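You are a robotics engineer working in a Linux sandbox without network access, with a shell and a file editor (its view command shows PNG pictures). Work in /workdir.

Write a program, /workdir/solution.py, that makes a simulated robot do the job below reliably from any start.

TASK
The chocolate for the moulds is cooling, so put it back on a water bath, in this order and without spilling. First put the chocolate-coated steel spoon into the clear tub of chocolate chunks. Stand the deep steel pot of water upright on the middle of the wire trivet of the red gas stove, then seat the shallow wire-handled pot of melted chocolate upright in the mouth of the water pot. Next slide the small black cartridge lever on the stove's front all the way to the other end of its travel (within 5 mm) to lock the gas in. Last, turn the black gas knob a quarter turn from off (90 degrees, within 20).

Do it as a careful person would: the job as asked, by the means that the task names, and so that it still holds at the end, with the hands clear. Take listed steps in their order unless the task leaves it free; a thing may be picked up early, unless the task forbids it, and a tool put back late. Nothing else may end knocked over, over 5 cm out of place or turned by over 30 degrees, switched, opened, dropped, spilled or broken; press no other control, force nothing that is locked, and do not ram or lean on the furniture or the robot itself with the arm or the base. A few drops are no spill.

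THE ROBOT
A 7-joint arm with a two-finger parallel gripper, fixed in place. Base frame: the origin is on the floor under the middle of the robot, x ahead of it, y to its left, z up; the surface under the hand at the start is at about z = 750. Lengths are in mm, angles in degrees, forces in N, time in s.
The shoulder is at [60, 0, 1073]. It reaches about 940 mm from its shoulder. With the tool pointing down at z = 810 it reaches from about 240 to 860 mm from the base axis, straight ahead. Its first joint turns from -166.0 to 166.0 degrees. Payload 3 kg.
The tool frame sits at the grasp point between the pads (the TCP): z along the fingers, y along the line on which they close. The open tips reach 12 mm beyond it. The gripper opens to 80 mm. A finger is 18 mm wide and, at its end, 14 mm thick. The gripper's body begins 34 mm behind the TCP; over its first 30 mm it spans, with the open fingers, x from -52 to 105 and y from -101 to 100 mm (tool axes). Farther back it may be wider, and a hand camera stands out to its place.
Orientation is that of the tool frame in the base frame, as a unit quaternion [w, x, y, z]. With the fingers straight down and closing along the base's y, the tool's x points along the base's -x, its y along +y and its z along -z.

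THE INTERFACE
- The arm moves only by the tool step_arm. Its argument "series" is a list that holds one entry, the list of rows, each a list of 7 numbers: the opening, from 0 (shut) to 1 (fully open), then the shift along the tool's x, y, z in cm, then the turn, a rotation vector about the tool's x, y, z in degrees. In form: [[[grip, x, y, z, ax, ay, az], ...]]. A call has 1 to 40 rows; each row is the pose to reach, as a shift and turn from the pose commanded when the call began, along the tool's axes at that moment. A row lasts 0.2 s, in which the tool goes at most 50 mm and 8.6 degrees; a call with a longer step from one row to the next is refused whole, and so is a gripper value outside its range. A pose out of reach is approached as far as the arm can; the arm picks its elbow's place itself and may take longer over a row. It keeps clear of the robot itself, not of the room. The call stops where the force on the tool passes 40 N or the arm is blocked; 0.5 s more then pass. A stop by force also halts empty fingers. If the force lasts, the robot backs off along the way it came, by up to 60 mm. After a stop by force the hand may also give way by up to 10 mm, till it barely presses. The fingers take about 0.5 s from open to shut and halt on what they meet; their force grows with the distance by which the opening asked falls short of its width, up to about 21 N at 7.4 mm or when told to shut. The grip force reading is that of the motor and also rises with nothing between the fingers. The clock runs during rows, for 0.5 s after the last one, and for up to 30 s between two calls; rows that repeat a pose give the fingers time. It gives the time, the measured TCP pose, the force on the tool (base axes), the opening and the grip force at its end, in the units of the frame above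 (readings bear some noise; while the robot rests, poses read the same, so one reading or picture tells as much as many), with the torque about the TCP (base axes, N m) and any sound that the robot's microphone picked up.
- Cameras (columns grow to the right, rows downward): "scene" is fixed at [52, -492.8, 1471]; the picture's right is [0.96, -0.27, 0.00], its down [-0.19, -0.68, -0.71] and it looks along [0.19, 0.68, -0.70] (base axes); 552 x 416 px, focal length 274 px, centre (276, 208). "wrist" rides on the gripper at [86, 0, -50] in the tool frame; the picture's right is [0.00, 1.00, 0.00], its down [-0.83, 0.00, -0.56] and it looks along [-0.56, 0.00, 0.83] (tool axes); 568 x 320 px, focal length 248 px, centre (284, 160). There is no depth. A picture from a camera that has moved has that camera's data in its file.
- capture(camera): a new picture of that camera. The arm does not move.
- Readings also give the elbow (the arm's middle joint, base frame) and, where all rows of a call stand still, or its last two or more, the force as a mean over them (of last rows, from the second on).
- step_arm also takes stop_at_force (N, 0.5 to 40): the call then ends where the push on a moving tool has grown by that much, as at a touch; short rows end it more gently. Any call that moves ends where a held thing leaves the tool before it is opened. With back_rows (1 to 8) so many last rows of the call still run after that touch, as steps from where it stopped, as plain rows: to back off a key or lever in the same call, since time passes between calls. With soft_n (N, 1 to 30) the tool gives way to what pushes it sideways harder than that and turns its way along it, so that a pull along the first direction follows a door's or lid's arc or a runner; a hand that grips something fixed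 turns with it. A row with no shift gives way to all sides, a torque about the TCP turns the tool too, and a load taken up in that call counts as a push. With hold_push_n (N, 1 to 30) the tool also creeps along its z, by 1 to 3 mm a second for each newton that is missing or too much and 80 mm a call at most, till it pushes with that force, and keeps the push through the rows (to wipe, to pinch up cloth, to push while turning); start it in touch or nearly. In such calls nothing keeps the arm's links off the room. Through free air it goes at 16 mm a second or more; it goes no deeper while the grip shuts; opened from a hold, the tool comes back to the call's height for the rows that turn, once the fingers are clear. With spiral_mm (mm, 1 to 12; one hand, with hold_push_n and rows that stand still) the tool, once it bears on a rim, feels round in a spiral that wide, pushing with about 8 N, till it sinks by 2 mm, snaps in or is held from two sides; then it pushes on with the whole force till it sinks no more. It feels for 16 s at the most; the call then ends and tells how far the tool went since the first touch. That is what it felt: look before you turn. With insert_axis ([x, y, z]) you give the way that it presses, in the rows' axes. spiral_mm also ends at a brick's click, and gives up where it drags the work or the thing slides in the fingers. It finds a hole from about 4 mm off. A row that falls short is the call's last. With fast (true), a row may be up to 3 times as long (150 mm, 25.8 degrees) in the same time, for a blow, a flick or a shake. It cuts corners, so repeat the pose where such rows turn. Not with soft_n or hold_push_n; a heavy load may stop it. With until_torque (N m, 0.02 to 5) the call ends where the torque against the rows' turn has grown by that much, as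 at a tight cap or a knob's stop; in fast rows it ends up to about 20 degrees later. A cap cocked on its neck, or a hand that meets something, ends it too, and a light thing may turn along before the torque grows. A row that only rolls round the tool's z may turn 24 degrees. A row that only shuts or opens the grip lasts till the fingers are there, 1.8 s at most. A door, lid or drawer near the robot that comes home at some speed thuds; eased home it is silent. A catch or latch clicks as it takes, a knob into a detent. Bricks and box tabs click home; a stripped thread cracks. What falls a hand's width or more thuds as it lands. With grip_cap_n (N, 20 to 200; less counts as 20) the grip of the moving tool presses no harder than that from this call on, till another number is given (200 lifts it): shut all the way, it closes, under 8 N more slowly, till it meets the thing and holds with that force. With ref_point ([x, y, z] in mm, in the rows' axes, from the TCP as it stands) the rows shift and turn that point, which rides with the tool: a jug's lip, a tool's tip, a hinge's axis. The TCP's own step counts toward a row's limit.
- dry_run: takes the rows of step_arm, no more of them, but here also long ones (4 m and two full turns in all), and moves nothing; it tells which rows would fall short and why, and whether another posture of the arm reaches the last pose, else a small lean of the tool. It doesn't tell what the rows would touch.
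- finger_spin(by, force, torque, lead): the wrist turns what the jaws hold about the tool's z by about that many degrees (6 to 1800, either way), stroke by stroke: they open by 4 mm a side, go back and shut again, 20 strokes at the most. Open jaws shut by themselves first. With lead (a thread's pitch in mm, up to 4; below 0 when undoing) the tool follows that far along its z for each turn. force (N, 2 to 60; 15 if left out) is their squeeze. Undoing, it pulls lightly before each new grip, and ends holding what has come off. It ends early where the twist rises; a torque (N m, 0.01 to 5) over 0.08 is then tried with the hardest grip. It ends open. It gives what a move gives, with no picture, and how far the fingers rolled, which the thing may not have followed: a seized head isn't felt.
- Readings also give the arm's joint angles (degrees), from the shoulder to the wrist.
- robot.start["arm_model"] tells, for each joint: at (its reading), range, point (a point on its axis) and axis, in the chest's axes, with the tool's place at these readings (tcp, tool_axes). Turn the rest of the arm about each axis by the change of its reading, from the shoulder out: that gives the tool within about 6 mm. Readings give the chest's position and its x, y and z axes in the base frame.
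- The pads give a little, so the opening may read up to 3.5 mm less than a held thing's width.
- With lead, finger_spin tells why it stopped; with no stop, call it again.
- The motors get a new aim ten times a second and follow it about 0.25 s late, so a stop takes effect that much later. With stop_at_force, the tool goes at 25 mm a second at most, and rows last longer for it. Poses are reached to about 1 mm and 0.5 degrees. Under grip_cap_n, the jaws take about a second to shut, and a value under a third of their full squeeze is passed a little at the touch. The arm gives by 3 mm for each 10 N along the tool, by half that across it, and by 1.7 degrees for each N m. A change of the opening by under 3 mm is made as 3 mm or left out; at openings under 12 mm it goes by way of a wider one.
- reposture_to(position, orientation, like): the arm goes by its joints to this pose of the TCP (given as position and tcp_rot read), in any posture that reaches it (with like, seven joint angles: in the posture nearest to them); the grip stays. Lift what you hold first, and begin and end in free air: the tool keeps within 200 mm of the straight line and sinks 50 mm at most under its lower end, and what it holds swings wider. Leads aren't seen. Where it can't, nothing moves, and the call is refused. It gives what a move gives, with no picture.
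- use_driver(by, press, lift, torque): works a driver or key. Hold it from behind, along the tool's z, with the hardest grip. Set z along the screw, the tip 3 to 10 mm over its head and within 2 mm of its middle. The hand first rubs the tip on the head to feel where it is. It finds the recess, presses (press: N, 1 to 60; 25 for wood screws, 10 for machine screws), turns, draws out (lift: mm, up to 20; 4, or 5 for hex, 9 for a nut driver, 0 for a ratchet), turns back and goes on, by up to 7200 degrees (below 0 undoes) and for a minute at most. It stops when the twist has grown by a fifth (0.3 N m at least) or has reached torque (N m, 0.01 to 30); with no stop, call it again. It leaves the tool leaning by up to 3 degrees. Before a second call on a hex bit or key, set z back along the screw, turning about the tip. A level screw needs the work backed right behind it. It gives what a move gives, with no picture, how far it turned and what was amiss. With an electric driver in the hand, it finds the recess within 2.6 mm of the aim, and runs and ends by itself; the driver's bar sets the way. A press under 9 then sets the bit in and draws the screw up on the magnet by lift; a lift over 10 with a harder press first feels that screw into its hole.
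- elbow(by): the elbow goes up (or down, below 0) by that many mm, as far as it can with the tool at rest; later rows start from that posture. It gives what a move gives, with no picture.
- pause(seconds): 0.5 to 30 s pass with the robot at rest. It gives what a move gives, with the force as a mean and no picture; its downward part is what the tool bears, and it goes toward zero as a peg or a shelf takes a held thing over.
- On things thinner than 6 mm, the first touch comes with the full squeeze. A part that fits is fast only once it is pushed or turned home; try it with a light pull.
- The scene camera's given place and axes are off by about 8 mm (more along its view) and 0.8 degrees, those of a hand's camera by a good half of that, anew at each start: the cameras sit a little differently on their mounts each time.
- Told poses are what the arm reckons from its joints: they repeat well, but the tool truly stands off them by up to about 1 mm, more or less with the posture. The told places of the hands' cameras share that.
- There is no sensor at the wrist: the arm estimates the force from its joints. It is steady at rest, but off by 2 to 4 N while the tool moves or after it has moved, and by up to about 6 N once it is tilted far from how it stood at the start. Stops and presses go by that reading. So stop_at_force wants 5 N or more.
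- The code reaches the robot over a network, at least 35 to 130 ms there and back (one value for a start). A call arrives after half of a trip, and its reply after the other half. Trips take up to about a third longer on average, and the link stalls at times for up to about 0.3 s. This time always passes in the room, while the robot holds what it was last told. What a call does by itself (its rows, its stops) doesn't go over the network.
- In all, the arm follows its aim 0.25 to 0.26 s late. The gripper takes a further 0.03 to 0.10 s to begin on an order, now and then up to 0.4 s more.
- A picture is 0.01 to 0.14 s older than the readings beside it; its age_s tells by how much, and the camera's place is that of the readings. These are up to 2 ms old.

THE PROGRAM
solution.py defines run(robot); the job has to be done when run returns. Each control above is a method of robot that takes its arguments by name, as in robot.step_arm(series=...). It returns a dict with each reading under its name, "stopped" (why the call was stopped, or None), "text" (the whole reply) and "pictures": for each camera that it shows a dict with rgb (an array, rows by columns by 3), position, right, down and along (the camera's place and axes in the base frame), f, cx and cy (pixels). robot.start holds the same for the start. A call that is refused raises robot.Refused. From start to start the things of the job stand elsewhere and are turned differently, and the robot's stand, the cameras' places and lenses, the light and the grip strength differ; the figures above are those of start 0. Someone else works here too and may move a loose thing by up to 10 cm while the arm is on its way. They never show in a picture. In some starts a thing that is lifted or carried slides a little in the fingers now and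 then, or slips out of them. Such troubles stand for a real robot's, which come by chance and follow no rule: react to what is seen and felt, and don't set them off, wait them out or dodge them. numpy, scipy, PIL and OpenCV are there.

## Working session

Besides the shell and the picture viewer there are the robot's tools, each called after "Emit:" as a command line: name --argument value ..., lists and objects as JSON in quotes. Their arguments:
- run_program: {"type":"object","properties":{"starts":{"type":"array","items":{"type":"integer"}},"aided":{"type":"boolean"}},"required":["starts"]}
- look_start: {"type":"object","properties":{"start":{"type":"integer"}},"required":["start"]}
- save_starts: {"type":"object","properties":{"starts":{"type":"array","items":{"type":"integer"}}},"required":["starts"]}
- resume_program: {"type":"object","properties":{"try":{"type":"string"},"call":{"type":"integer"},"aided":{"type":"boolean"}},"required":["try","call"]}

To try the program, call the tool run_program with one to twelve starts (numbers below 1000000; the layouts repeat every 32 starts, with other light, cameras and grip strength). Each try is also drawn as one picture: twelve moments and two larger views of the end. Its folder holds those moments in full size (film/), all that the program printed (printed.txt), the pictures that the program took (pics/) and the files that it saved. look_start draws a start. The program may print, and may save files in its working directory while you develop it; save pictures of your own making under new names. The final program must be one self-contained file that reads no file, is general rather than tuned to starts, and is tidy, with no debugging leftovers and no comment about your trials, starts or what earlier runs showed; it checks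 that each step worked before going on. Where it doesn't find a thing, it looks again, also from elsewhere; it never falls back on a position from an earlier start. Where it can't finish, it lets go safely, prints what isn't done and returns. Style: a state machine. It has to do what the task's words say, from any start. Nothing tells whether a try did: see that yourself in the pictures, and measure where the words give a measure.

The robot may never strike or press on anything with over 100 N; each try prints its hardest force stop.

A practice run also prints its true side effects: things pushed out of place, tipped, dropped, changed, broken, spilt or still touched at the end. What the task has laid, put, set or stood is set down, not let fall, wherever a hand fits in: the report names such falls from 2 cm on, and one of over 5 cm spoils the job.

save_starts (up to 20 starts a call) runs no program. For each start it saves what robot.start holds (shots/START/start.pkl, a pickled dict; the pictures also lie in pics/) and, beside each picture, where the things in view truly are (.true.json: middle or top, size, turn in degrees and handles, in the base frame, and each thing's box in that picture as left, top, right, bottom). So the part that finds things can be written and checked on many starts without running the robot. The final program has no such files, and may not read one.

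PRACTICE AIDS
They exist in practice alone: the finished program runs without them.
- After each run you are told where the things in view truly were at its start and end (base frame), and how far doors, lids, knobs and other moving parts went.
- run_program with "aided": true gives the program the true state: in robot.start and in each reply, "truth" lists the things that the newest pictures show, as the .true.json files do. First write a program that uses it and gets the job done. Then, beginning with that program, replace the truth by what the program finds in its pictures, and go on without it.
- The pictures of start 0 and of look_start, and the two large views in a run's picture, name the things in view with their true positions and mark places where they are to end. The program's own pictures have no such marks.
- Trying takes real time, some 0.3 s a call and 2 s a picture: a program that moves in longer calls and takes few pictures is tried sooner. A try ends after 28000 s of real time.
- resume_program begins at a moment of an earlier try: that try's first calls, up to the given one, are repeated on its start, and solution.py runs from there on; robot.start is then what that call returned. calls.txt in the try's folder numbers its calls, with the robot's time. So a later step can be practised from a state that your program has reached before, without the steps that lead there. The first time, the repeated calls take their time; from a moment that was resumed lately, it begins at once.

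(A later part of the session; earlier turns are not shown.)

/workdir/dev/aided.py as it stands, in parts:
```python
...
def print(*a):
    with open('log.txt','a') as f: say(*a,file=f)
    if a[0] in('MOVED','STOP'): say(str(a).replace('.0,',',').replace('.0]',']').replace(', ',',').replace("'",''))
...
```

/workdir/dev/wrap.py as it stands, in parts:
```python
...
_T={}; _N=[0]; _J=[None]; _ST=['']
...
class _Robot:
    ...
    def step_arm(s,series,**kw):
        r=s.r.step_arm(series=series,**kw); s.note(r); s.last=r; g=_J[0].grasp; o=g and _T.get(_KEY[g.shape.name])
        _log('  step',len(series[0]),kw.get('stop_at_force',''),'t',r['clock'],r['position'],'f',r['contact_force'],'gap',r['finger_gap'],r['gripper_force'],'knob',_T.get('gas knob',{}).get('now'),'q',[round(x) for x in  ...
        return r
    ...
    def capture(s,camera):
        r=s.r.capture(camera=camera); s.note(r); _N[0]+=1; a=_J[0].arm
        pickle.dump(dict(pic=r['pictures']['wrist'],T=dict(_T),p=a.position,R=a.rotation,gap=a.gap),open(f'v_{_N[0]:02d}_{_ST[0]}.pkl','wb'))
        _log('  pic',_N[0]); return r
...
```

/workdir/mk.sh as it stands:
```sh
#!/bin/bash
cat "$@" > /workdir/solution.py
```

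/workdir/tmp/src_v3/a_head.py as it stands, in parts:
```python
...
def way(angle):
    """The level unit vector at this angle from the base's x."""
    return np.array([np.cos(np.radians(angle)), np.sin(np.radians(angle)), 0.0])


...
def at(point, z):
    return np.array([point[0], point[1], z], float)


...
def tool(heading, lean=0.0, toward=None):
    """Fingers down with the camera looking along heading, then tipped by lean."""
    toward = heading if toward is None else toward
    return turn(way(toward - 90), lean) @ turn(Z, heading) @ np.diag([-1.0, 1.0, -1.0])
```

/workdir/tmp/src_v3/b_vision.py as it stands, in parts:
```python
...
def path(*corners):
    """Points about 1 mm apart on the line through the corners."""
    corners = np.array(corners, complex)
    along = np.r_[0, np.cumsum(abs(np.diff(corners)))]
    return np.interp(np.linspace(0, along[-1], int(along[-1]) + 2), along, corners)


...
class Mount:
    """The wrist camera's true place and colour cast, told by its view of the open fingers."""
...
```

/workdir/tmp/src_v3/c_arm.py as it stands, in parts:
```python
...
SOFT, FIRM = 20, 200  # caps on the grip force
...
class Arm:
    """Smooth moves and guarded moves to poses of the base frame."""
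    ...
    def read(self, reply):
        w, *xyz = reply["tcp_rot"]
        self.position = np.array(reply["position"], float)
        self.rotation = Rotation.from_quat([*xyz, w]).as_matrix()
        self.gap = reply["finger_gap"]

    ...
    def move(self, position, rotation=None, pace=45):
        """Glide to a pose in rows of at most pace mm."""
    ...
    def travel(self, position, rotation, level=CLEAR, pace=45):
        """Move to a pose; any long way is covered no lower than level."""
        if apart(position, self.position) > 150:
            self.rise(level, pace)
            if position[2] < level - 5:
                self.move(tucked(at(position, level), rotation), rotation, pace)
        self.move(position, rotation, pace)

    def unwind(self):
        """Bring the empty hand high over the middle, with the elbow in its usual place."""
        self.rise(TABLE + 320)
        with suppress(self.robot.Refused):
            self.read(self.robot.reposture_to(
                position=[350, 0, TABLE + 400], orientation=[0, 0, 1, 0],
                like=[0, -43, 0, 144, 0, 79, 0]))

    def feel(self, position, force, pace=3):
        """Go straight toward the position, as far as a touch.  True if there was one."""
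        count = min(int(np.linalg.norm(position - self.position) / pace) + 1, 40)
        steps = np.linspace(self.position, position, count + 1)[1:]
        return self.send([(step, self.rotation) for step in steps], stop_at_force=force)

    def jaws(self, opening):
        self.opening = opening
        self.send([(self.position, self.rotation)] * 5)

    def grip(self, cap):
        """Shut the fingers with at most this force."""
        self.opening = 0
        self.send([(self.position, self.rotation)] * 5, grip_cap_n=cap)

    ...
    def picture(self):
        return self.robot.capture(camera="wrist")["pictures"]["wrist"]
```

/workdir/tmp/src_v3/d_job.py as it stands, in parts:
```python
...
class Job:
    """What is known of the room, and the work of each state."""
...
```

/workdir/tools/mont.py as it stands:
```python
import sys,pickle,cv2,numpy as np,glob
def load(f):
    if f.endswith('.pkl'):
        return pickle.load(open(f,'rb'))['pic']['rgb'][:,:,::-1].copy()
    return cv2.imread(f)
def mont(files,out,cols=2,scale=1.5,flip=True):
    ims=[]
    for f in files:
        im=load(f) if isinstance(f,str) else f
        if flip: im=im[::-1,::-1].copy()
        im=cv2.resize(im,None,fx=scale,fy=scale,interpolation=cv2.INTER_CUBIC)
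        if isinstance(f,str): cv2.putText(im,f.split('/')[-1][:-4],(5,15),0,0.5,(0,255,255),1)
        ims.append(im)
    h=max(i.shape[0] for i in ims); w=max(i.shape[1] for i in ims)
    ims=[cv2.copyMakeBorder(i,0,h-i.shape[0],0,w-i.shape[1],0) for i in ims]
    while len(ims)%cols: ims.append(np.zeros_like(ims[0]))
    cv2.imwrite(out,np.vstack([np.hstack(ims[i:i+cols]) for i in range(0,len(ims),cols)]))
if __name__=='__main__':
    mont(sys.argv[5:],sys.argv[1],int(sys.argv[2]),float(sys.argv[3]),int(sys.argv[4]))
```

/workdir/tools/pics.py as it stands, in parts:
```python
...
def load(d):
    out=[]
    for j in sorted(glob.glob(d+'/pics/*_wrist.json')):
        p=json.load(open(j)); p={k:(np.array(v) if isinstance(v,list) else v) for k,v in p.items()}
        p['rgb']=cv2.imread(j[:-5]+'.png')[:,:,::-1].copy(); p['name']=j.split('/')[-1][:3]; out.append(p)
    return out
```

```bash
cd /workdir && D=runs/047_start7838/pics; F=$(ls runs/048_start7838/v_*seat*.pkl | head -1); python3 tools/mont.py tmp/m.png 2 1.15 1 $D/120_wrist.png $D/130_wrist.png $D/139_wrist.png $F; grep -A60 '== check_water_pot' runs/048_start7838/log.txt | cut -c1-210 | head -48
```

```text
== check_water_pot
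  step 26  t 165.0 [773.1,19.7,1119.1] f [0.2,-0.4,-1.7] gap 80.0 0.2 knob 0.0 q [-3,35,7,60,-2,88,24]  
  pic 36
  step 11  t 167.8 [772,-12.1,1119.2] f [0.7,0.6,-0.3] gap 80.0 0.1 knob 0.0 q [-8,35,11,61,-8,89,-20]  
  pic 37
    match water pot 2 reach 8 [811,4,959] 0.0 0.53
    match water pot's handle 2 reach 2 [810,4,950] 92.0 0.29
== take_melting_pot
  step 16  t 172.3 [619.9,383.6,1014.5] f [-0.7,-0.7,-0.2] gap 80.0 0.0 knob 0.0 q [19,38,20,71,-6,87,26]  
  step 2  t 173.2 [618.9,384.6,971.8] f [-0.1,-0.7,-0.1] gap 80.0 0.0 knob 0.0 q [19,40,20,74,-6,82,25]  
  pic 38
  step 11  t 176.1 [623,378.4,971.7] f [-0.7,-0.8,-1.5] gap 80.0 0.0 knob 0.0 q [19,40,23,75,-19,84,-12]  
  pic 39
    match melting pot 2 reach 8 [628,387,806] 170.0 0.49
  step 29  t 183.1 [548.8,400.4,904.1] f [1.1,0.6,-0.8] gap 80.0 0.1 knob 0.0 q [17,25,27,118,-74,39,-70]  
  pic 40
    match melting pot 1 reach 45 [625,386,806] 170.0 0.51
  step 3  t 184.5 [546.1,399.6,868.7] f [1.9,0.3,-0.3] gap 61.9 0.1 knob 0.0 q [19,29,25,117,-79,39,-65]  
  step 22 8 t 189.5 [545.6,400.3,805.9] f [1.5,1.4,-0.1] gap 61.9 0.0 knob 0.0 q [22,37,22,114,-87,38,-57]  
  step 5  t 191.3 [545.7,400.2,804.8] f [1.4,0.9,-0.6] gap 35.2 35.2 knob 0.0 q [22,37,22,114,-87,38,-57]  
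  step 8  t 193.5 [546.1,400.2,835] f [1.9,0.3,-4] gap 35.2 34.9 knob 0.0 q [21,33,23,115,-83,38,-61]  ([588,393,814],-100,2)
  step 19  t 197.8 [546.1,400,1045.1] f [2.1,2.1,-4.7] gap 34.9 33.8 knob 0.0 q [14,10,31,118,-53,44,-90]  ([590,392,1022],-100,2)
== seat_melting_pot
  step 29  t 204.2 [740.4,43.6,1045.5] f [1.4,0.8,-3.6] gap 34.9 33.7 knob 0.0 q [-7,15,13,112,-48,31,-108]  ([779,20,1022],-120,2)
  pic 41
    match melting pot's rim 1 reach 16 [807,0.4,1047.1] 150.0 0.55
    match melting pot's rim 1 reach 16 [814,1.4,1043.1] 150.0 0.57
    match melting pot's rim 1 reach 16 [813,1.4,1041.1] 150.0 0.65
    match melting pot's rim 1 reach 16 [813,1.4,1039.1] 150.0 0.63
  step 2  t 205.3 [737.8,46.8,1045.1] f [0.6,-0.9,-4.4] gap 34.9 34.2 knob 0.0 q [-7,14,13,112,-48,32,-108]  ([776,23,1022],-120,1)
  step 30 6 t 211.5 [739,46.4,970.4] f [-0.1,-0.8,-1.4] gap 34.9 33.9 knob 0.0 q [-7,21,13,113,-60,28,-96] stopped in row 28: the force on the tool changed by as much as was ask ([777,23,947],-120,2)
  step 5  t 213.3 [738.9,46.4,970.5] f [0.4,-0.4,-0.7] gap 61.9 0.0 knob 0.0 q [-7,21,13,113,-60,28,-96]  ([777,23,947],-121,1)
  step 9  t 215.7 [738.6,45.7,1035.4] f [1.2,0.3,-1.5] gap 61.9 0.0 knob 0.0 q [-10,16,16,112,-51,32,-106]  
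== spot_melting_pot
  step 21  t 220.4 [754.5,33.4,1082.1] f [0.9,0.1,-1.2] gap 80.0 0.2 knob 0.0 q [-7,19,14,95,-17,54,-50]  
  step 21  t 225.2 [770.8,19.7,1129.3] f [-0.2,0.7,-0.6] gap 80.0 0.0 knob 0.0 q [-2,34,4,60,-1,89,24]  
  pic 42
  step 11  t 228.1 [770.3,-12.7,1128.8] f [-0.2,0.9,-1.2] gap 80.0 0.0 knob 0.0 q [-6,35,9,60,-6,90,-21]  
  pic 43
    match melting pot 2 reach 8 [810,4,969] 149.5 0.42
== check_melting_pot
== lock_cartridge
  step 11  t 231.6 [607.9,-134,1015.2] f [1.3,-0.1,-2.4] gap 80.0 0.1 knob 0.0 q [-14,-1,5,141,41,8,-48]  
  step 6  t 233.3 [608.4,-132.8,856.7] f [1.7,3.5,-1.3] gap 80.0 0.1 knob 0.0 q [-11,23,4,124,122,3,-128]  
  pic 44
    match control panel 1 reach 12 [678.1,-107.6,798.5] 0.0 0.61
  step 5  t 235.4 [608.2,-133.4,856.8] f [2.9,1.6,-1.7] gap 0.0 25.5 knob 0.0 q [-11,23,4,124,122,3,-128]  
  step 7  t 237.4 [656.5,-162.2,849.1] f [2.5,1.1,-2.6] gap 0.0 25.3 knob 0.0 q [-18,30,10,116,103,1,-113]  
```

View /workdir/tmp/m.png

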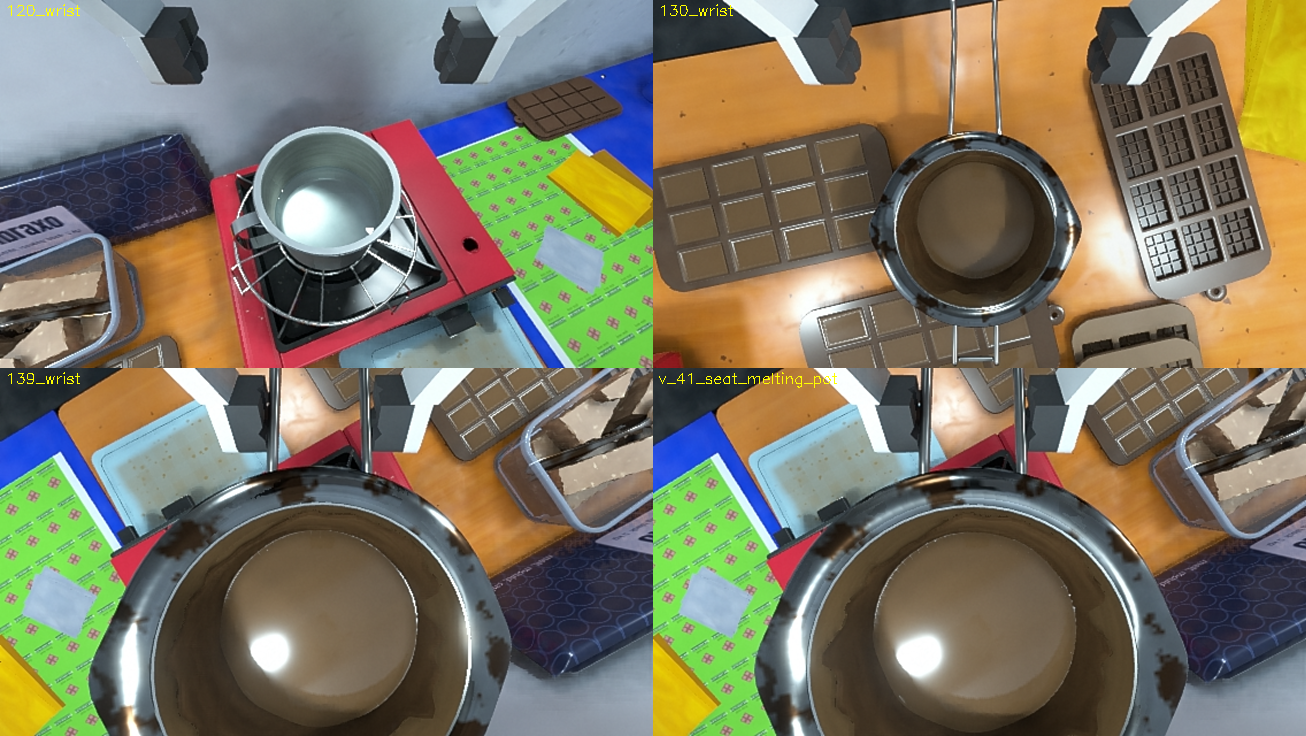

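```bash
cd /workdir && cat > solution.py <<'EOF'
def run(robot):
    def show(r):
        print(r['clock'],r['position'],r['contact_force'],r.get('wrist_torque'),r['finger_gap'],r['gripper_force'],r['stopped'])
        print([(t['name'],t['centre'],t['yaw'],t['tilt']) for t in r.get('truth') or [] if 'pot' in t['name']])
    show(robot.start); print(robot.start['text'][:600])
    show(robot.capture(camera='wrist')); robot.capture(camera='scene')
EOF
```

```text
(no output)
```

Emit:
resume_program --try "047_start7838" --call 116 --aided true

```text
start 7838: the program crashed; ended at 213 s after 1 calls; force stops 0; side effects: melting pot is still touched; picture: runs/049_start7838/film.png
truly, at the start (base frame, mm): dessert spoon middle [628.0, 99.0, 764.0], turned -89.0 degrees; chocolate chunk tub middle [844.0, 345.0, 794.0], turned -85.0 degrees; steel water pot middle [429.0, 77.0, 797.0], turned -157.0 degrees; stove trivet top [806.0, 1.0, 865.0], turned -90.0 degrees; melting pot middle [589.0, 392.0, 784.0], turned -100.0 degrees; water bath top [422.0, 94.0, 790.0], turned -135.0 degrees; cartridge lever middle [669.0, -163.0, 818.0], slid to 0.0 (shut 0.0, open 34.0); gas knob middle [669.0, -107.0, 798.0], turned to 0.0 degrees (shut 0.0, open 170.0); filled mould middle [589.0, 225.0, 753.0], turned 2.0 degrees
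truly, at the end (base frame, mm): dessert spoon middle [840.0, 346.0, 825.0], turned -97.0 degrees; chocolate chunk tub middle [844.0, 345.0, 794.0], turned -85.0 degrees; steel water pot middle [822.0, 35.0, 912.0], turned -8.0 degrees; stove trivet top [806.0, 1.0, 865.0], turned -90.0 degrees; melting pot middle [783.0, 31.0, 964.0], turned -114.0 degrees; water bath top [819.0, 17.0, 905.0], turned 14.0 degrees; cartridge lever middle [669.0, -163.0, 818.0], slid to 0.0 (shut 0.0, open 34.0); gas knob middle [669.0, -107.0, 798.0], turned to 0.0 degrees (shut 0.0, open 170.0); wire trivet middle [812.0, 9.0, 853.0], turned -90.0 degrees; portable gas stove middle [810.0, -28.0, 806.0], turned -91.0 degrees; cartridge cover middle [817.0, -160.0, 832.0], turned to -0.0 degrees (shut 0.0, open 100.0); gas cartridge middle [824.0, -152.0, 802.0], turned -91.0 degrees; chopping board middle [608.0, -75.0, 754.0], turned -93.0 degrees; filled mould middle [589.0, 225.0, 753.0], turned 2.0 degrees; chocolate slab middle [811.0, 353.0, 816.0], turned -85.0 degrees; long chocolate shard middle [865.0, 327.0, 822.0], turned -82.0 degrees
truly, parts that move: cartridge lever slides from 0 (shut) to 34 (open) mm: 0 at the start, 0 to 0 on the way, 0 at the end; gas knob turns from 0 (shut) to 170 (open) degrees: 0 at the start, 0 to 0 on the way, 0 at the end; cartridge cover turns from 0 (shut) to 100 (open) degrees: -0 at the start, -0 to -0 on the way, -0 at the end
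212.5 [741.3, 44.3, 1003.0] [1.2, -0.1, -1.6] [0.13, 0.09, -0.07] 3.1 35.4 stopped in row 17: the force on the tool changed by as much as was asked; the commanded pose now lies on the row's line, as far along as the tool got
[('steel water pot', [822.0, 35.0, 912.0], -8.0, 0), ('melting pot', [783.0, 31.0, 964.0], -114.0, 22)]
clock: 212.5
position: [741.3, 44.3, 1003.0]
tcp_rot: [0.083, 0.918, -0.249, 0.298]
contact_force: [1.2, -0.1, -1.6]
wrist_torque: [0.13, 0.09, -0.07]
finger_gap: 3.1
gripper_force: 35.4
joint angles: [-5.8, 18.5, 11.4, 112.5, -54.0, 29.1, -101.9]
elbow: [238.1, -2.0, 1346.9]
joints allow a turn about the tool's z of: [290.0, -110.0]
chest position: [0.0, -0.0, 1073.1]
chest axes: [[1.0, 0.0, 0.0], [0.0, 1.0, 0.0], [0.0, 0.0, 1.0]]
stopped in row 17: the force on the tool changed by as much as was asked; the commanded pose now lies on the row's line, as far along as the tool got
Traceback (most recent call last):
  File "solution.py", line 6, in run
    show(robot.capture(camera='wrist')); robot.capture(camera='scene')
    ~~~~^^^^^^^^^^^^^^^^^^^^^^^^^^^^^^^
  File "solution.py", line 3, in show
    print(r['clock'],r['position'],r['contact_force'],r.get('wrist_torque'),r['finger_gap'],r['gripper_force'],r['stopped'])
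          ~^^^^^^^^^
KeyError: 'clock'
```

```bash
cd /workdir && cat > dev/e16.py <<'EOF'

def run(robot):
    def show(r):
        print(r.get('clock'),r.get('position'),r.get('contact_force'),r.get('wrist_torque'),r.get('finger_gap'),(r.get('stopped') or '')[:20],[(t['name'][:5],t['centre'],t['yaw'],t['tilt']) for t in r.get('truth') or [] if 'pot' in t['name']])
    show(robot.start); arm=Arm(robot); arm.opening=0
    R=arm.rotation
    for i in range(16):
        r=robot.step_arm(series=[[[0,*((-h*Z)@R/10).tolist(),0,0,0] for h in (2.5,5)]],stop_at_force=6); show(r)
        if r['stopped'] or r['finger_gap']<25: break
EOF
./mk.sh src/*.py dev/e16.py
```

```text
(no output)
```

Emit:
resume_program --try "047_start7838" --call 115 --aided true

```text
start 7838: the program ran to its end; ended at 211 s after 2 calls; force stops 0; side effects: melting pot tipped; melting pot is still touched; picture: runs/050_start7838/film.png
truly, at the start (base frame, mm): dessert spoon middle [628.0, 99.0, 764.0], turned -89.0 degrees; chocolate chunk tub middle [844.0, 345.0, 794.0], turned -85.0 degrees; steel water pot middle [429.0, 77.0, 797.0], turned -157.0 degrees; stove trivet top [806.0, 1.0, 865.0], turned -90.0 degrees; melting pot middle [589.0, 392.0, 784.0], turned -100.0 degrees; water bath top [422.0, 94.0, 790.0], turned -135.0 degrees; cartridge lever middle [669.0, -163.0, 818.0], slid to 0.0 (shut 0.0, open 34.0); gas knob middle [669.0, -107.0, 798.0], turned to 0.0 degrees (shut 0.0, open 170.0); filled mould middle [589.0, 225.0, 753.0], turned 2.0 degrees
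truly, at the end (base frame, mm): dessert spoon middle [840.0, 346.0, 825.0], turned -97.0 degrees; chocolate chunk tub middle [844.0, 345.0, 794.0], turned -85.0 degrees; steel water pot middle [810.0, 21.0, 912.0], turned 1.0 degrees; melting pot middle [776.0, 25.0, 987.0], turned -111.0 degrees; cartridge lever middle [669.0, -163.0, 818.0], slid to 0.0 (shut 0.0, open 34.0); gas knob middle [669.0, -107.0, 798.0], turned to 0.0 degrees (shut 0.0, open 170.0); wire trivet middle [812.0, 9.0, 853.0], turned -90.0 degrees; portable gas stove middle [810.0, -28.0, 806.0], turned -91.0 degrees; cartridge cover middle [817.0, -160.0, 832.0], turned to -0.0 degrees (shut 0.0, open 100.0); gas cartridge middle [824.0, -152.0, 802.0], turned -91.0 degrees; chopping board middle [608.0, -75.0, 754.0], turned -93.0 degrees; filled mould middle [589.0, 225.0, 753.0], turned 2.0 degrees; chocolate slab middle [811.0, 353.0, 816.0], turned -85.0 degrees; long chocolate shard middle [865.0, 327.0, 822.0], turned -82.0 degrees; pointed chocolate chunk middle [798.0, 359.0, 834.0], turned -85.0 degrees; dark chocolate pack middle [962.0, 286.0, 826.0], turned -91.0 degrees
truly, parts that move: cartridge lever slides from 0 (shut) to 34 (open) mm: 0 at the start, 0 to 0 on the way, 0 at the end; gas knob turns from 0 (shut) to 170 (open) degrees: 0 at the start, 0 to 0 on the way, 0 at the end; cartridge cover turns from 0 (shut) to 100 (open) degrees: -0 at the start, -0 to -0 on the way, -0 at the end
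208.6 [742.0, 45.8, 1044.9] [1.0, 0.0, -4.2] [0.3, 0.09, 0.05] 34.2  [('steel', [809.0, 20.0, 912.0], 2.0, 0), ('melti', [778.0, 21.0, 1019.0], -119.0, 10)]
209.5 [742.2, 45.4, 1040.4] [1.2, -0.3, -3.9] [0.28, 0.11, 0.09] 34.2  [('steel', [809.0, 20.0, 912.0], 2.0, 0), ('melti', [779.0, 21.0, 1015.0], -119.0, 10)]
210.5 [742.6, 45.0, 1035.0] [0.0, -0.7, -3.0] [0.15, 0.04, 0.01] 3.3  [('steel', [810.0, 21.0, 912.0], 1.0, 0), ('melti', [776.0, 25.0, 987.0], -111.0, 39)]
```

```bash
cd /workdir && cat > dev/e16.py <<'EOF'

def run(robot):
    def show(r):
        print(r.get('clock'),r.get('position'),r.get('contact_force'),r.get('wrist_torque'),r.get('finger_gap'),(r.get('stopped') or '')[:20],[(t['name'][:5],t['centre'],t['yaw'],t['tilt']) for t in r.get('truth') or [] if 'melting pot' in t['name']])
    show(robot.start); show(robot.capture(camera='wrist'))
    for i in range(3):
        show(robot.step_arm(series=[[[0,0,0,0,0,0,0]]*3]))
    show(robot.capture(camera='wrist'))
EOF
./mk.sh dev/e16.py; grep -h -E 'gap 3[0-9]' runs/04[158]_*/log.txt | grep -E '\(\[' | sed -E 's/.* t ([0-9.]+) (\[[^]]*\]) f .* gap ([0-9.]+) .*(\(\[.*)/\2 \3 \4/' | awk '{print $NF}' | sed -E 's/.*,([0-9]+)\)/\1/' | sort -n | uniq -c | tr '\n' ';'
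```

```text
      1 1;     49 2;     20 3;
```

Emit:
resume_program --try "047_start7838" --call 113 --aided true

```text
start 7838: the program ran to its end; ended at 211 s after 5 calls; force stops 0; side effects: melting pot is still touched; picture: runs/051_start7838/film.png
truly, at the start (base frame, mm): dessert spoon middle [628.0, 99.0, 764.0], turned -89.0 degrees; chocolate chunk tub middle [844.0, 345.0, 794.0], turned -85.0 degrees; steel water pot middle [429.0, 77.0, 797.0], turned -157.0 degrees; stove trivet top [806.0, 1.0, 865.0], turned -90.0 degrees; melting pot middle [589.0, 392.0, 784.0], turned -100.0 degrees; water bath top [422.0, 94.0, 790.0], turned -135.0 degrees; cartridge lever middle [669.0, -163.0, 818.0], slid to 0.0 (shut 0.0, open 34.0); gas knob middle [669.0, -107.0, 798.0], turned to 0.0 degrees (shut 0.0, open 170.0); filled mould middle [589.0, 225.0, 753.0], turned 2.0 degrees
truly, at the end (base frame, mm): dessert spoon middle [840.0, 346.0, 825.0], turned -97.0 degrees; chocolate chunk tub middle [844.0, 345.0, 794.0], turned -85.0 degrees; steel water pot middle [809.0, 20.0, 912.0], turned 2.0 degrees; melting pot middle [781.0, 18.0, 1019.0], turned -119.0 degrees; cartridge lever middle [669.0, -163.0, 818.0], slid to 0.0 (shut 0.0, open 34.0); gas knob middle [669.0, -107.0, 798.0], turned to 0.0 degrees (shut 0.0, open 170.0); wire trivet middle [812.0, 9.0, 853.0], turned -90.0 degrees; portable gas stove middle [810.0, -28.0, 806.0], turned -91.0 degrees; cartridge cover middle [817.0, -160.0, 832.0], turned to -0.0 degrees (shut 0.0, open 100.0); chopping board middle [608.0, -75.0, 754.0], turned -93.0 degrees; filled mould middle [589.0, 225.0, 753.0], turned 2.0 degrees; chocolate slab middle [811.0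, 353.0, 816.0], turned -85.0 degrees; long chocolate shard middle [865.0, 327.0, 822.0], turned -82.0 degrees; pointed chocolate chunk middle [798.0, 359.0, 834.0], turned -85.0 degrees; dark chocolate pack middle [962.0, 286.0, 826.0], turned -91.0 degrees; chocolate slab middle [848.0, 309.0, 766.0], turned -85.0 degrees
truly, parts that move: cartridge lever slides from 0 (shut) to 34 (open) mm: 0 at the start, 0 to 0 on the way, 0 at the end; gas knob turns from 0 (shut) to 170 (open) degrees: 0 at the start, 0 to 0 on the way, 0 at the end; cartridge cover turns from 0 (shut) to 100 (open) degrees: -0 at the start, -0 to -0 on the way, -0 at the end
207.4 [744.2, 41.8, 1044.4] [0.0, 0.6, -2.9] [0.16, 0.18, 0.02] 34.2  [('melti', [781.0, 17.0, 1019.0], -119.0, 9)]
None None None None None  [('melti', [781.0, 17.0, 1019.0], -119.0, 9)]
208.7 [744.2, 42.1, 1044.4] [0.0, 0.5, -2.8] [0.17, 0.17, 0.03] 34.2  [('melti', [781.0, 18.0, 1019.0], -119.0, 9)]
209.9 [744.2, 42.1, 1044.4] [0.1, 0.5, -2.8] [0.17, 0.18, 0.02] 34.2  [('melti', [781.0, 18.0, 1019.0], -119.0, 9)]
211.0 [744.2, 42.1, 1044.4] [0.1, 0.4, -2.8] [0.18, 0.18, 0.03] 34.2  [('melti', [781.0, 18.0, 1019.0], -119.0, 9)]
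None None None None None  [('melti', [781.0, 18.0, 1019.0], -119.0, 9)]
```

```bash
cd /workdir && cat > solution.py <<'EOF'
def run(robot):
    r=robot.start
    print(r.get('clock'),r.get('position'),r['tcp_rot'],r.get('contact_force'),r.get('wrist_torque'),r.get('finger_gap'),r['gripper_force'],[t for t in r.get('truth') or [] if 'melting pot' in t['name']])
    robot.capture(camera='wrist')
EOF
```

```text
(no output)
```

Emit:
resume_program --try "047_start7838" --call 111 --aided true

```text
start 7838: the program ran to its end; ended at 197 s after 1 calls; force stops 0; side effects: melting pot is still touched; picture: runs/052_start7838/film.png
truly, at the start (base frame, mm): dessert spoon middle [628.0, 99.0, 764.0], turned -89.0 degrees; chocolate chunk tub middle [844.0, 345.0, 794.0], turned -85.0 degrees; steel water pot middle [429.0, 77.0, 797.0], turned -157.0 degrees; stove trivet top [806.0, 1.0, 865.0], turned -90.0 degrees; melting pot middle [589.0, 392.0, 784.0], turned -100.0 degrees; water bath top [422.0, 94.0, 790.0], turned -135.0 degrees; cartridge lever middle [669.0, -163.0, 818.0], slid to 0.0 (shut 0.0, open 34.0); gas knob middle [669.0, -107.0, 798.0], turned to 0.0 degrees (shut 0.0, open 170.0); filled mould middle [589.0, 225.0, 753.0], turned 2.0 degrees
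truly, at the end (base frame, mm): dessert spoon middle [840.0, 346.0, 825.0], turned -97.0 degrees; chocolate chunk tub middle [844.0, 345.0, 794.0], turned -85.0 degrees; steel water pot middle [809.0, 20.0, 912.0], turned 2.0 degrees; melting pot middle [587.0, 393.0, 814.0], turned -100.0 degrees; gas knob middle [669.0, -107.0, 798.0], turned to 0.0 degrees (shut 0.0, open 170.0); glossy mould middle [621.0, 563.0, 753.0], turned -83.0 degrees; filled mould middle [589.0, 225.0, 753.0], turned 2.0 degrees; filled mould middle [727.0, 334.0, 753.0], turned 4.0 degrees; chocolate slab middle [811.0, 353.0, 816.0], turned -85.0 degrees; chocolate slab middle [820.0, 344.0, 791.0], turned -85.0 degrees; chocolate wedge middle [835.0, 395.0, 815.0], turned -84.0 degrees; matt mould middle [839.0, 503.0, 753.0], turned -89.0 degrees; chocolate slab middle [848.0, 309.0, 766.0], turned -85.0 degrees; long chocolate shard middle [865.0, 327.0, 822.0], turned -82.0 degrees; chocolate slab middle [866.0, 350.0, 791.0], turned -85.0 degrees; matt mould middle [865.0, 501.0, 760.0], turned -87.0 degrees
truly, parts that move: cartridge lever slides from 0 (shut) to 34 (open) mm: 0 at the start, 0 to 0 on the way, 0 at the end; gas knob turns from 0 (shut) to 170 (open) degrees: 0 at the start, 0 to 0 on the way, 0 at the end; cartridge cover turns from 0 (shut) to 100 (open) degrees: -0 at the start, -0 to -0 on the way, -0 at the end
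196.5 [545.5, 400.8, 834.9] [0.026, 0.948, -0.079, 0.307] [1.0, 1.3, -2.8] [0.18, 0.23, -0.15] 35.4 35.4 [{'name': 'melting pot', 'centre': [587.0, 393.0, 814.0], 'size': [131.0, 268.0, 69.0], 'yaw': -100.0, 'tilt': 2, 'foot_top_z': [774.0, 854.0]}]
```

Emit:
resume_program --try "047_start7838" --call 112 --aided true

```text
start 7838: the program ran to its end; ended at 201 s after 1 calls; force stops 0; side effects: melting pot is still touched; picture: runs/053_start7838/film.png
truly, at the start (base frame, mm): dessert spoon middle [628.0, 99.0, 764.0], turned -89.0 degrees; chocolate chunk tub middle [844.0, 345.0, 794.0], turned -85.0 degrees; steel water pot middle [429.0, 77.0, 797.0], turned -157.0 degrees; stove trivet top [806.0, 1.0, 865.0], turned -90.0 degrees; melting pot middle [589.0, 392.0, 784.0], turned -100.0 degrees; water bath top [422.0, 94.0, 790.0], turned -135.0 degrees; cartridge lever middle [669.0, -163.0, 818.0], slid to 0.0 (shut 0.0, open 34.0); gas knob middle [669.0, -107.0, 798.0], turned to 0.0 degrees (shut 0.0, open 170.0); filled mould middle [589.0, 225.0, 753.0], turned 2.0 degrees
truly, at the end (base frame, mm): dessert spoon middle [840.0, 346.0, 825.0], turned -97.0 degrees; chocolate chunk tub middle [844.0, 345.0, 794.0], turned -85.0 degrees; steel water pot middle [809.0, 20.0, 912.0], turned 2.0 degrees; melting pot middle [586.0, 393.0, 1024.0], turned -100.0 degrees; gas knob middle [669.0, -107.0, 798.0], turned to 0.0 degrees (shut 0.0, open 170.0); glossy mould middle [621.0, 563.0, 753.0], turned -83.0 degrees; filled mould middle [589.0, 225.0, 753.0], turned 2.0 degrees; filled mould middle [727.0, 334.0, 753.0], turned 4.0 degrees; chocolate slab middle [811.0, 353.0, 816.0], turned -85.0 degrees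; chocolate wedge middle [835.0, 395.0, 815.0], turned -84.0 degrees; chocolate slab middle [820.0, 344.0, 791.0], turned -85.0 degrees; long chocolate shard middle [865.0, 327.0, 822.0], turned -82.0 degrees; gold pouch middle [547.0, 674.0, 750.0], its own corners [[491.0, 727.0, 747.0], [476.0, 643.0, 750.0], [604.0, 620.0, 750.0], [619.0, 705.0, 750.0]], 100% lying open; gold pouch middle [552.0, 676.0, 750.0], its own corners [[500.0, 734.0, 747.0], [478.0, 651.0, 750.0], [604.0, 618.0, 750.0], [626.0, 701.0, 750.0]], 100% lying open; gold pouch middle [561.0, 677.0, 751.0], its own corners [[518.0, 742.0, 747.0], [485.0, 663.0, 751.0], [604.0, 612.0, 750.0], [638.0, 691.0, 750.0]], 100% lying open; gold pouch middle [556.0, 677.0, 751.0], its own corners [[508.0, 738.0, 746.0], [481.0, 657.0, 751.0], [604.0, 616.0, 750.0], [631.0, 698.0, 750.0]], 100% lying open
truly, parts that move: cartridge lever slides from 0 (shut) to 34 (open) mm: 0 at the start, 0 to 0 on the way, 0 at the end; gas knob turns from 0 (shut) to 170 (open) degrees: 0 at the start, 0 to 0 on the way, 0 at the end
200.9 [544.4, 401.2, 1044.8] [0.027, 0.948, -0.078, 0.309] [1.4, 1.6, -3.6] [0.07, 0.33, -0.12] 35.4 35.4 [{'name': 'melting pot', 'centre': [586.0, 393.0, 1024.0], 'size': [131.0, 268.0, 69.0], 'yaw': -100.0, 'tilt': 2, 'foot_top_z': [983.0, 1064.0]}]
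```

```bash
cd /workdir && python3 - <<'EOF'
import cv2,numpy as np,glob
def crop(f,x0,x1,y0,y1,s): 
    im=cv2.imread(f)[::-1,::-1][y0:y1,x0:x1]; im=(255*(im/255.)**.6).astype(np.uint8); return cv2.resize(im,None,fx=s,fy=s,interpolation=cv2.INTER_CUBIC)
a=crop(sorted(glob.glob('runs/053_start7838/pics/*wrist.png'))[-1],170,400,0,100,3)
b=crop('runs/047_start7838/pics/139_wrist.png',170,400,0,100,3)
c=np.hstack([crop('runs/047_start7838/pics/120_wrist.png',100,215,0,100,3),crop('runs/047_start7838/pics/120_wrist.png',350,465,0,100,3)])
d=crop(sorted(glob.glob('runs/050_start7838/film/*.png'))[-1],170,400,0,100,3)*0
cv2.imwrite('tmp/m.png',np.vstack([np.hstack([a,b]),np.hstack([c,d])]))
EOF
```

```text
(no output)
```

View /workdir/tmp/m.png

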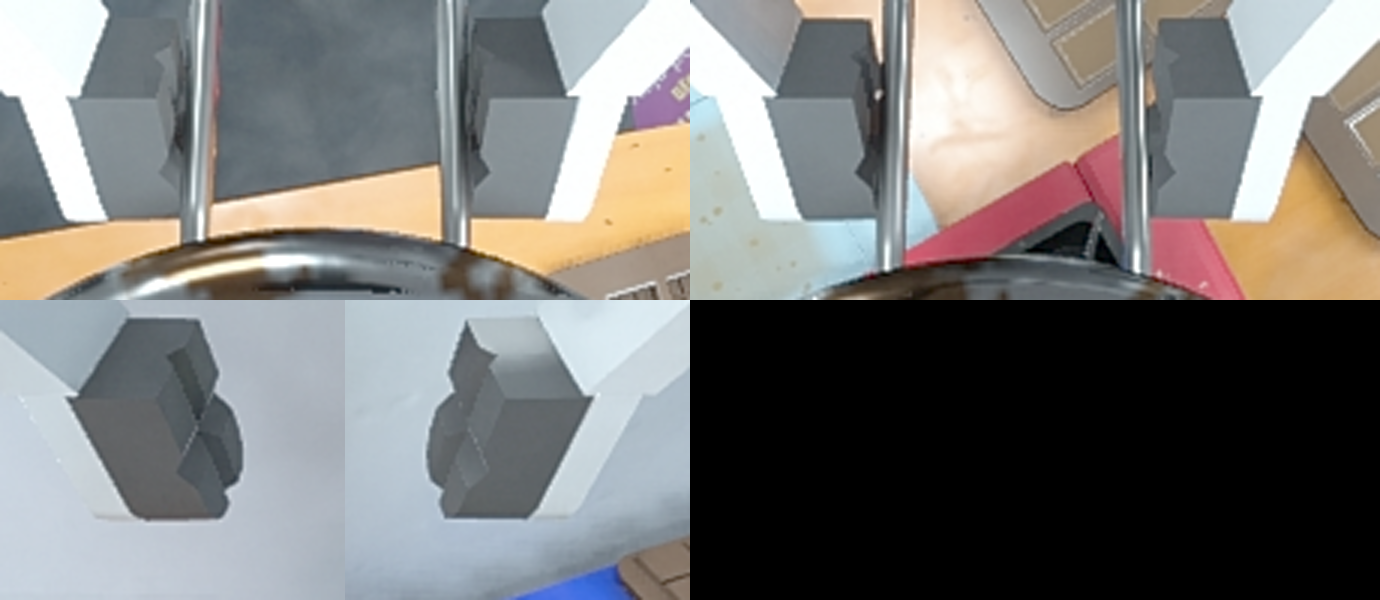

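```bash
cd /workdir && ls dev; grep -l -i 'melt' dev/*.py; for f in $(grep -l -i 'melt' dev/e*.py | head -5); do echo "--- $f"; head -c 1300 $f; done; cat dev/faults.py | head -50
```

```text
aided.py
core.py
e1.py
e10.py
e11.py
e12.py
e13.py
e14.py
e15.py
e16.py
e2.py
e3.py
e4.py
e5.py
e6.py
e7.py
e8.py
e9.py
faults.py
lift.py
rel.py
wrap.py
dev/aided.py
dev/e10.py
dev/e16.py
dev/e3.py
dev/e4.py
dev/e5.py
dev/lift.py
dev/wrap.py
--- dev/e10.py

def run(robot):
    job=Job(_Robot(robot)); _J[0]=job; _ST[0]='take'; arm=job.arm
    arm.unwind()
    tr=np.array(_T['dessert spoon']['centre']); rng=np.random.default_rng(int(abs(robot.start['position'][0])*10))
    far=Found(np.array([2000.,0,0]),0,0)
    seen={STOVE:Found(at(tr+[182,-126,0],STOVE.height),-1.,1),TUB:far,WATER_POT:far,MELTING_POT:far}
    sp=lambda:(np.array(_T['dessert spoon']['centre']),_T['dessert spoon']['yaw'],_T['dessert spoon']['tilt'])
    arm.opening=20; arm.travel(at(tr,900),tool(91,24,1)); job.mount=None; arm.picture()
    out=open('trials.txt','w')
    for n in range(N):
        p,yaw,t0=sp(); yaw+=180
        if apart(p,tr)>25 or abs(yaw-91)>25 or t0>40: print('lost',n,sp()); break
        p=at(p,766)-2*way(yaw)
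        for _ in range(200):
            along,lean,z,cap=draw(rng); off=rng.uniform(-1.5,1.5)
            rot=tool(yaw,lean,yaw-90); tip=12*-rot[2,2]+24*abs(rot[2,1])
            pos=at(p+along*way(yaw)+off*way(yaw-90),771.5); pos=pos-(z-771.5)/-rot[2,2]*rot[:,2]
            if z-tip>(751 if along<6 else 758) and _room(pos,rot,seen)>1: break
        else: print('no room'); break
        arm.opening=20
        arm.move(pos-25*rot[:,2],rot); t=arm.feel(pos,8)
        arm.opening=0; arm.send([(arm.position,arm.rotation)]*5,grip_cap_n=cap); s--- dev/e16.py

def run(robot):
    def show(r):
        print(r.get('clock'),r.get('position'),r.get('contact_force'),r.get('wrist_torque'),r.get('finger_gap'),(r.get('stopped') or '')[:20],[(t['name'][:5],t['centre'],t['yaw'],t['tilt']) for t in r.get('truth') or [] if 'melting pot' in t['name']])
    show(robot.start); show(robot.capture(camera='wrist'))
    for i in range(3):
        show(robot.step_arm(series=[[[0,0,0,0,0,0,0]]*3]))
    show(robot.capture(camera='wrist'))
--- dev/e3.py
def show(a,tag,*names):
    a.say(tag)
    T=truth(a.r)
    for n in names:
        t=T.get(n); print('     ',n,t and {k:t[k] for k in t if k in('centre','top','yaw','tilt','foot_top_z','now')})
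def d2(deg): return np.array([np.cos(np.radians(deg)),np.sin(np.radians(deg)),0])
def run(robot):
    a=Arm(robot); T=truth(robot.start)
    W=('steel water pot','water bath'); M=('melting pot',)
    c=np.array(T['water bath']['top']); c[2]=750
    side=60   # direction from the pot's middle to the grasp
    R=tool(side-90,0)
    g=c+57.5*d2(side)
    a.move(g+[0,0,160],R,grip=0.55); a.move(g+[0,0,74],R,step=15); show(a,'down',*W)
    a.jaws(0,5); show(a,'shut',*W); a.snap('wp_grip')
    a.move(g+[0,0,104],R,step=6); a.pause(1); show(a,'lift',*W); a.snap('wp_lift'); a.snap('wp_lift_s','scene')
    a.move(g+[0,0,230],R,step=20); show(a,'up',*W)
    t=np.array(T['stove trivet']['top']); side=180; R=tool(90,0); g=t+57.5*d2(side)
    a.move(g+[0,0,115],R,step=25,turn=5); a.pause(1);show(a,'over',*W); a.snap('wp_over'); a.snap('wp_over_s','scene')
    a.move(g+[0,0,60],R,step=5,ease=False,stop_at_force=6); show(a,'set',*W); a.pause(.5); show(a,'set',*W)
    a.jaws(0.5,4); show(a,'open',*W)
    a.move(a.p+[0,0,80]); show(a,'clear',*W)
    # melting pot
    m=T['melting pot']; h=m['yaw']+270
   --- dev/e4.py
def run(robot):
    a=Arm(robot); M=('melting pot',)
    def pot():
        m=truth(a.r)['melting pot']; h=m['yaw']+270
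        c=np.array(m['centre'])-41*d2(h); c[2]=750
        return c,h
    def test(tag,g,R,op,lift=50):
        print('--',tag)
        a.move(g+[0,0,90],R,grip=op); a.move(g,R,step=12,stop_at_force=8); show(a,'down',*M)
        a.jaws(0,5); show(a,'shut',*M); a.snap(tag+'_g')
        p=a.p
        a.move(p+[0,0,lift],R,step=6); a.pause(3); show(a,'lift',*M); a.snap(tag+'_l')
        a.move(p,R,step=6,stop_at_force=8); a.jaws(op,4); show(a,'back',*M)
        a.move(a.p+[0,0,90])
    a.move([560,380,1000],tool(0,0)); a.snap('x')
    # rim pinch on the right-front
    for tag,dz,lean in (('rimA',0,0),('rimB',-3,20),('rimC',18,0)):
        c,h=pot(); side=h+45
        R=rot(d2(side+90),-lean)@tool(side-270,0)
        if (R[:,2]@d2(side))>0: R=rot(d2(side+90),lean)@tool(side-270,0)
        test(tag,c+57*d2(side)+[0,0,56-dz],R,0.45)
    a.move([520,400,980],tool(80,0)); a.move([520,400,980],tool(-10,0,-180))
    for tag,lean,dz in (('w55',55,0),('w45',45,4)):
        c,h=pot(); R=tool(h-180,lean,-180)
        g=c+81*d2(h)+[0,0,55]+dz*R[:,2]
        test(tag,g,R,0.8)
--- dev/e5.py
def run(robot):
    a=Arm(robot); M=('melting pot',); W=('steel water pot',)
    T=truth(robot.start); t=np.array(T['stove trivet']['top'])
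    m=T['melting pot']; h=m['yaw']+270
    c=np.array(m['centre'])-41*d2(h); c[2]=750
    w=truth(a.r)['steel water pot']; wc=np.array(w['centre'])-18*d2(w['yaw']+90); wc[2]=959
    print(wc)
    a.move([560,380,1000],tool(0,0))
    a.move([520,400,980],tool(80,0)); a.move([520,400,980],tool(-10,0,-180))
    lean=50
    R=tool(h-180,lean,-180); g=c+81*d2(h)+[0,0,55]+2*R[:,2]
    a.move(g+[0,0,90],R,grip=0.8); a.snap('pre'); a.move(g,R,step=12,stop_at_force=8); show(a,'down',*M)
    a.jaws(0,5); show(a,'shut',*M); a.snap('g')
    a.move(g+[0,0,50],R,step=6); a.pause(1); show(a,'lift',*M); a.snap('l')
    a.move(g+[0,0,240],R,step=20); show(a,'up',*M)
    h=150; R=tool(h-180,lean,-180); g=wc+81*d2(h)+[0,0,1]+2*R[:,2]
    a.move(g+[0,0,80],R,step=20,turn=4); show(a,'over',*M,*W); a.snap('over'); a.snap('over_s','scene')
    for dz in (50,30,15,8,4,0,-3):
        a.move(g+[0,0,dz],R,step=5,ease=False,stop_at_force=6); show(a,str(dz),*M,*W)
    a.jaws(0.8,4); show(a,'open',*M,*W); a.snap('seat')
    a.move(a.p+[0,0,80]); show(a,'clear',*M,*W); a.snap('seat2')
    a.move([560,0,1100],tool(0,0,-170));a.move([560,-50,1100],tool(0,0,-80)); a.move([560
# ======================= staged faults (practice only) =======================
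_done=set(); _rng=np.random.default_rng(1)
_lift=Job.lift
def _lift2(job):
    n=job.grasp.shape.name
    if n in FAULTS and n not in _done:
        _done.add(n); a=job.arm
        a.move(a.position+(30+25*(a.position[0]*7%1))*Z,pace=6); a.jaws(a.gap+8); a.jaws(0); _log('FAULT dropped',n,_T[_KEY[n]]['centre'],_T[_KEY[n]]['yaw'],_T[_KEY[n]]['tilt'])
        job.check_grip()
    _lift(job)
Job.lift=_lift2
_appr=Job.approach
def _appr2(job,shape,hover):
    if 'stale' in FAULTS and ('s',shape.name) not in _done:
        _done.add(('s',shape.name)); k=job.seen[shape]; r=np.random.default_rng(int(job.arm.position[0]*10))
        d=r.uniform(15,100)*way(r.uniform(0,360)); _log('FAULT stale',shape.name,d.round())
        job.seen[shape]=k._replace(place=k.place+d,yaw=k.yaw+r.uniform(-20,20))
    return _appr(job,shape,hover)
Job.approach=_appr2
```

```bash
cd /workdir && python3 - <<'EOF'
import sys,pickle; sys.path[:0]=['tmp','tools']
import numpy as np, solution_v3 as S, pics
P=pics.load('runs/047_start7838'); m=S.Mount(P[1:6]); p=P[1]
def un(u,v,x0,X=9):
    px=np.array([567-(x0+(u+.5)/3-.5),319-((v+.5)/3-.5)])+.5
    d=np.r_[(px-[p['cx'],p['cy']])/p['f'],1]@S.CAMERA_AXES; o=S.CAMERA+m.shift@S.CAMERA_AXES
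    return (o+d*(X-o[0])/d[0]).round(1)
for n,(u,v) in dict(apex=(177,170),lip1=(193,143),lip2=(216,197),tip=(215,219),back=(160,99),outer=(75,99)).items(): print(n,un(u,v,100))
EOF
cat > dev/e17.py <<'EOF'

def run(robot):
    job=Job(_Robot(robot)); _J[0]=job; _ST[0]='lay'; arm=job.arm
    arm.unwind()
    def pot():
        m=_T['melting pot']; h=m['yaw']+270
        return at(np.array(m['centre'])-40*way(h),806),h,m['tilt'],m['centre'][2]
    c,h,_,_=pot(); arm.opening=62
    arm.travel(c+81.5*way(h)+100*Z,tool(h,36,h+180)); arm.picture()
    out=open('trials.txt','w')
    for n,(lean,along,depth) in enumerate(TRIALS):
      try:
        c,h,t0,z0=pot()
        rot=tool(h,lean,h+180); pos=c+along*way(h)+depth*rot[:,2]
        arm.opening=50
        arm.move(pos+25*Z,rot); t=arm.feel(pos,8); arm.grip(FIRM); g0=arm.gap; s0=pot()[2:]
        if PICS: arm.picture()
        arm.move(pos+25*Z,pace=6); g1=arm.gap; s1=pot()[2:]
        R=arm.rotation
        r=arm.robot.step_arm(series=[[[0,*((v*Z)@R/10).tolist(),0,0,0] for v in (40,0,40,0,40,0,0)]]); arm.read(r); s2=pot()[2:]
        print(lean,along,depth,'|',int(t),g0,s0,'|',g1,s1,'|',arm.gap,s2,r['gripper_force'],file=out,flush=True)
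        arm.feel(pos-3*Z,6); arm.jaws(50); arm.move(arm.position+25*Z,pace=12)
      except Setback as e: print(n,e); arm.jaws(62); arm.move(arm.position+25*Z,pace=12)
EOF
cat > tmp/par.py <<'EOF'

PICS=True
TRIALS=[(36,81.5,2)]+[(0,81.5,d) for d in (-7,-5.5,-4,-2.5,-1,0.5,2,3.5,5)]
EOF
./mk.sh src/*.py dev/wrap.py tmp/par.py dev/e17.py
```

```text
apex [ 9.  40.5  2.7]
lip1 [ 9.  37.4 -0.6]
lip2 [ 9.  37.4  6.2]
tip [ 9.  38.7  9.2]
back [ 9.  38.9 -5.5]
outer [ 9.  47.8 -5.5]
```

Emit:
run_program --starts '[6424]' --aided true

```text
start 6424: the program ran to its end; ended at 174 s after 96 calls; force stops 0; side effects: spilled 76 ml or g; something was spilt; picture: runs/054_start6424/film.png
truly, at the start (base frame, mm): dessert spoon middle [628.0, 99.0, 764.0], turned -89.0 degrees; chocolate chunk tub middle [844.0, 346.0, 794.0], turned -84.0 degrees; steel water pot middle [408.0, -195.0, 797.0], turned -107.0 degrees; stove trivet top [806.0, 1.0, 865.0], turned -90.0 degrees; melting pot middle [588.0, 393.0, 784.0], turned -100.0 degrees; water bath top [390.0, -190.0, 790.0], turned -85.0 degrees; cartridge lever middle [669.0, -163.0, 818.0], slid to 0.0 (shut 0.0, open 34.0); gas knob middle [669.0, -107.0, 798.0], turned to 0.0 degrees (shut 0.0, open 170.0)
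truly, at the end (base frame, mm): dessert spoon middle [632.0, 80.0, 763.0], turned -79.0 degrees; chocolate chunk tub middle [848.0, 344.0, 794.0], turned -87.0 degrees; steel water pot middle [408.0, -195.0, 797.0], turned -107.0 degrees; stove trivet top [806.0, 1.0, 865.0], turned -90.0 degrees; melting pot middle [690.0, 441.0, 792.0], turned -178.0 degrees; gas knob middle [669.0, -107.0, 798.0], turned to 0.0 degrees (shut 0.0, open 170.0); glossy mould middle [621.0, 563.0, 753.0], turned -83.0 degrees; matt mould middle [839.0, 503.0, 753.0], turned -89.0 degrees; matt mould middle [865.0, 501.0, 760.0], turned -87.0 degrees; gold pouch middle [561.0, 677.0, 751.0], its own corners [[518.0, 742.0, 747.0], [484.0, 663.0, 751.0], [604.0, 612.0, 750.0], [638.0, 691.0, 750.0]], 100% lying open; gold pouch middle [556.0, 678.0, 751.0], its own corners [[508.0, 739.0, 746.0], [481.0, 657.0, 751.0], [604.0, 616.0, 750.0], [631.0, 698.0, 750.0]], 100% lying open; gold pouch middle [552.0, 676.0, 750.0], its own corners [[500.0, 734.0, 747.0], [478.0, 651.0, 750.0], [604.0, 618.0, 750.0], [626.0, 701.0, 750.0]], 100% lying open; gold pouch middle [547.0, 674.0, 750.0], its own corners [[490.0, 727.0, 747.0], [476.0, 643.0, 750.0], [604.0, 620.0, 750.0], [618.0, 705.0, 750.0]], 100% lying open; lamp cord middle [945.0, 629.0, 850.0]; filled mould middle [580.0, 209.0, 753.0], turned 6.0 degrees; milk chocolate pack middle [777.0, 779.0, 747.0], turned -1.0 degrees
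truly, parts that move: cartridge lever slides from 0 (shut) to 34 (open) mm: 0 at the start, 0 to 0 on the way, 0 at the end; gas knob turns from 0 (shut) to 170 (open) degrees: 0 at the start, 0 to 0 on the way, 0 at the end
```

```bash
cd /workdir && cat runs/054*/trials.txt
```

```text
36 81.5 2 | 0 35.6 (2, 784.0) | 35.6 (2, 808.0) | 35.6 (2, 809.0) 29.8
0 81.5 -7 | 0 34.4 (0, 784.0) | 34.7 (14, 801.0) | 34.4 (14, 802.0) 29.9
0 81.5 -5.5 | 0 34.7 (1, 784.0) | 34.7 (13, 800.0) | 34.4 (13, 800.0) 30.0
0 81.5 -4 | 0 34.7 (3, 784.0) | 34.7 (13, 800.0) | 34.4 (15, 800.0) 28.8
0 81.5 -2.5 | 0 34.7 (6, 785.0) | 34.4 (14, 800.0) | 5.3 (68, 835.0) 29.8
0 81.5 -1 | 0 9.0 (15, 800.0) | 9.0 (15, 825.0) | 9.0 (14, 826.0) 29.6
0 81.5 0.5 | 0 35.6 (6, 787.0) | 35.3 (19, 805.0) | 5.3 (67, 820.0) 29.9
0 81.5 2 | 0 9.0 (17, 798.0) | 9.0 (17, 824.0) | 9.0 (17, 823.0) 30.0
0 81.5 3.5 | 0 3.7 (59, 801.0) | 3.4 (60, 824.0) | 3.4 (60, 823.0) 30.2
0 81.5 5 | 1 3.4 (61, 801.0) | 3.4 (59, 804.0) | 3.4 (53, 802.0) 30.5
```

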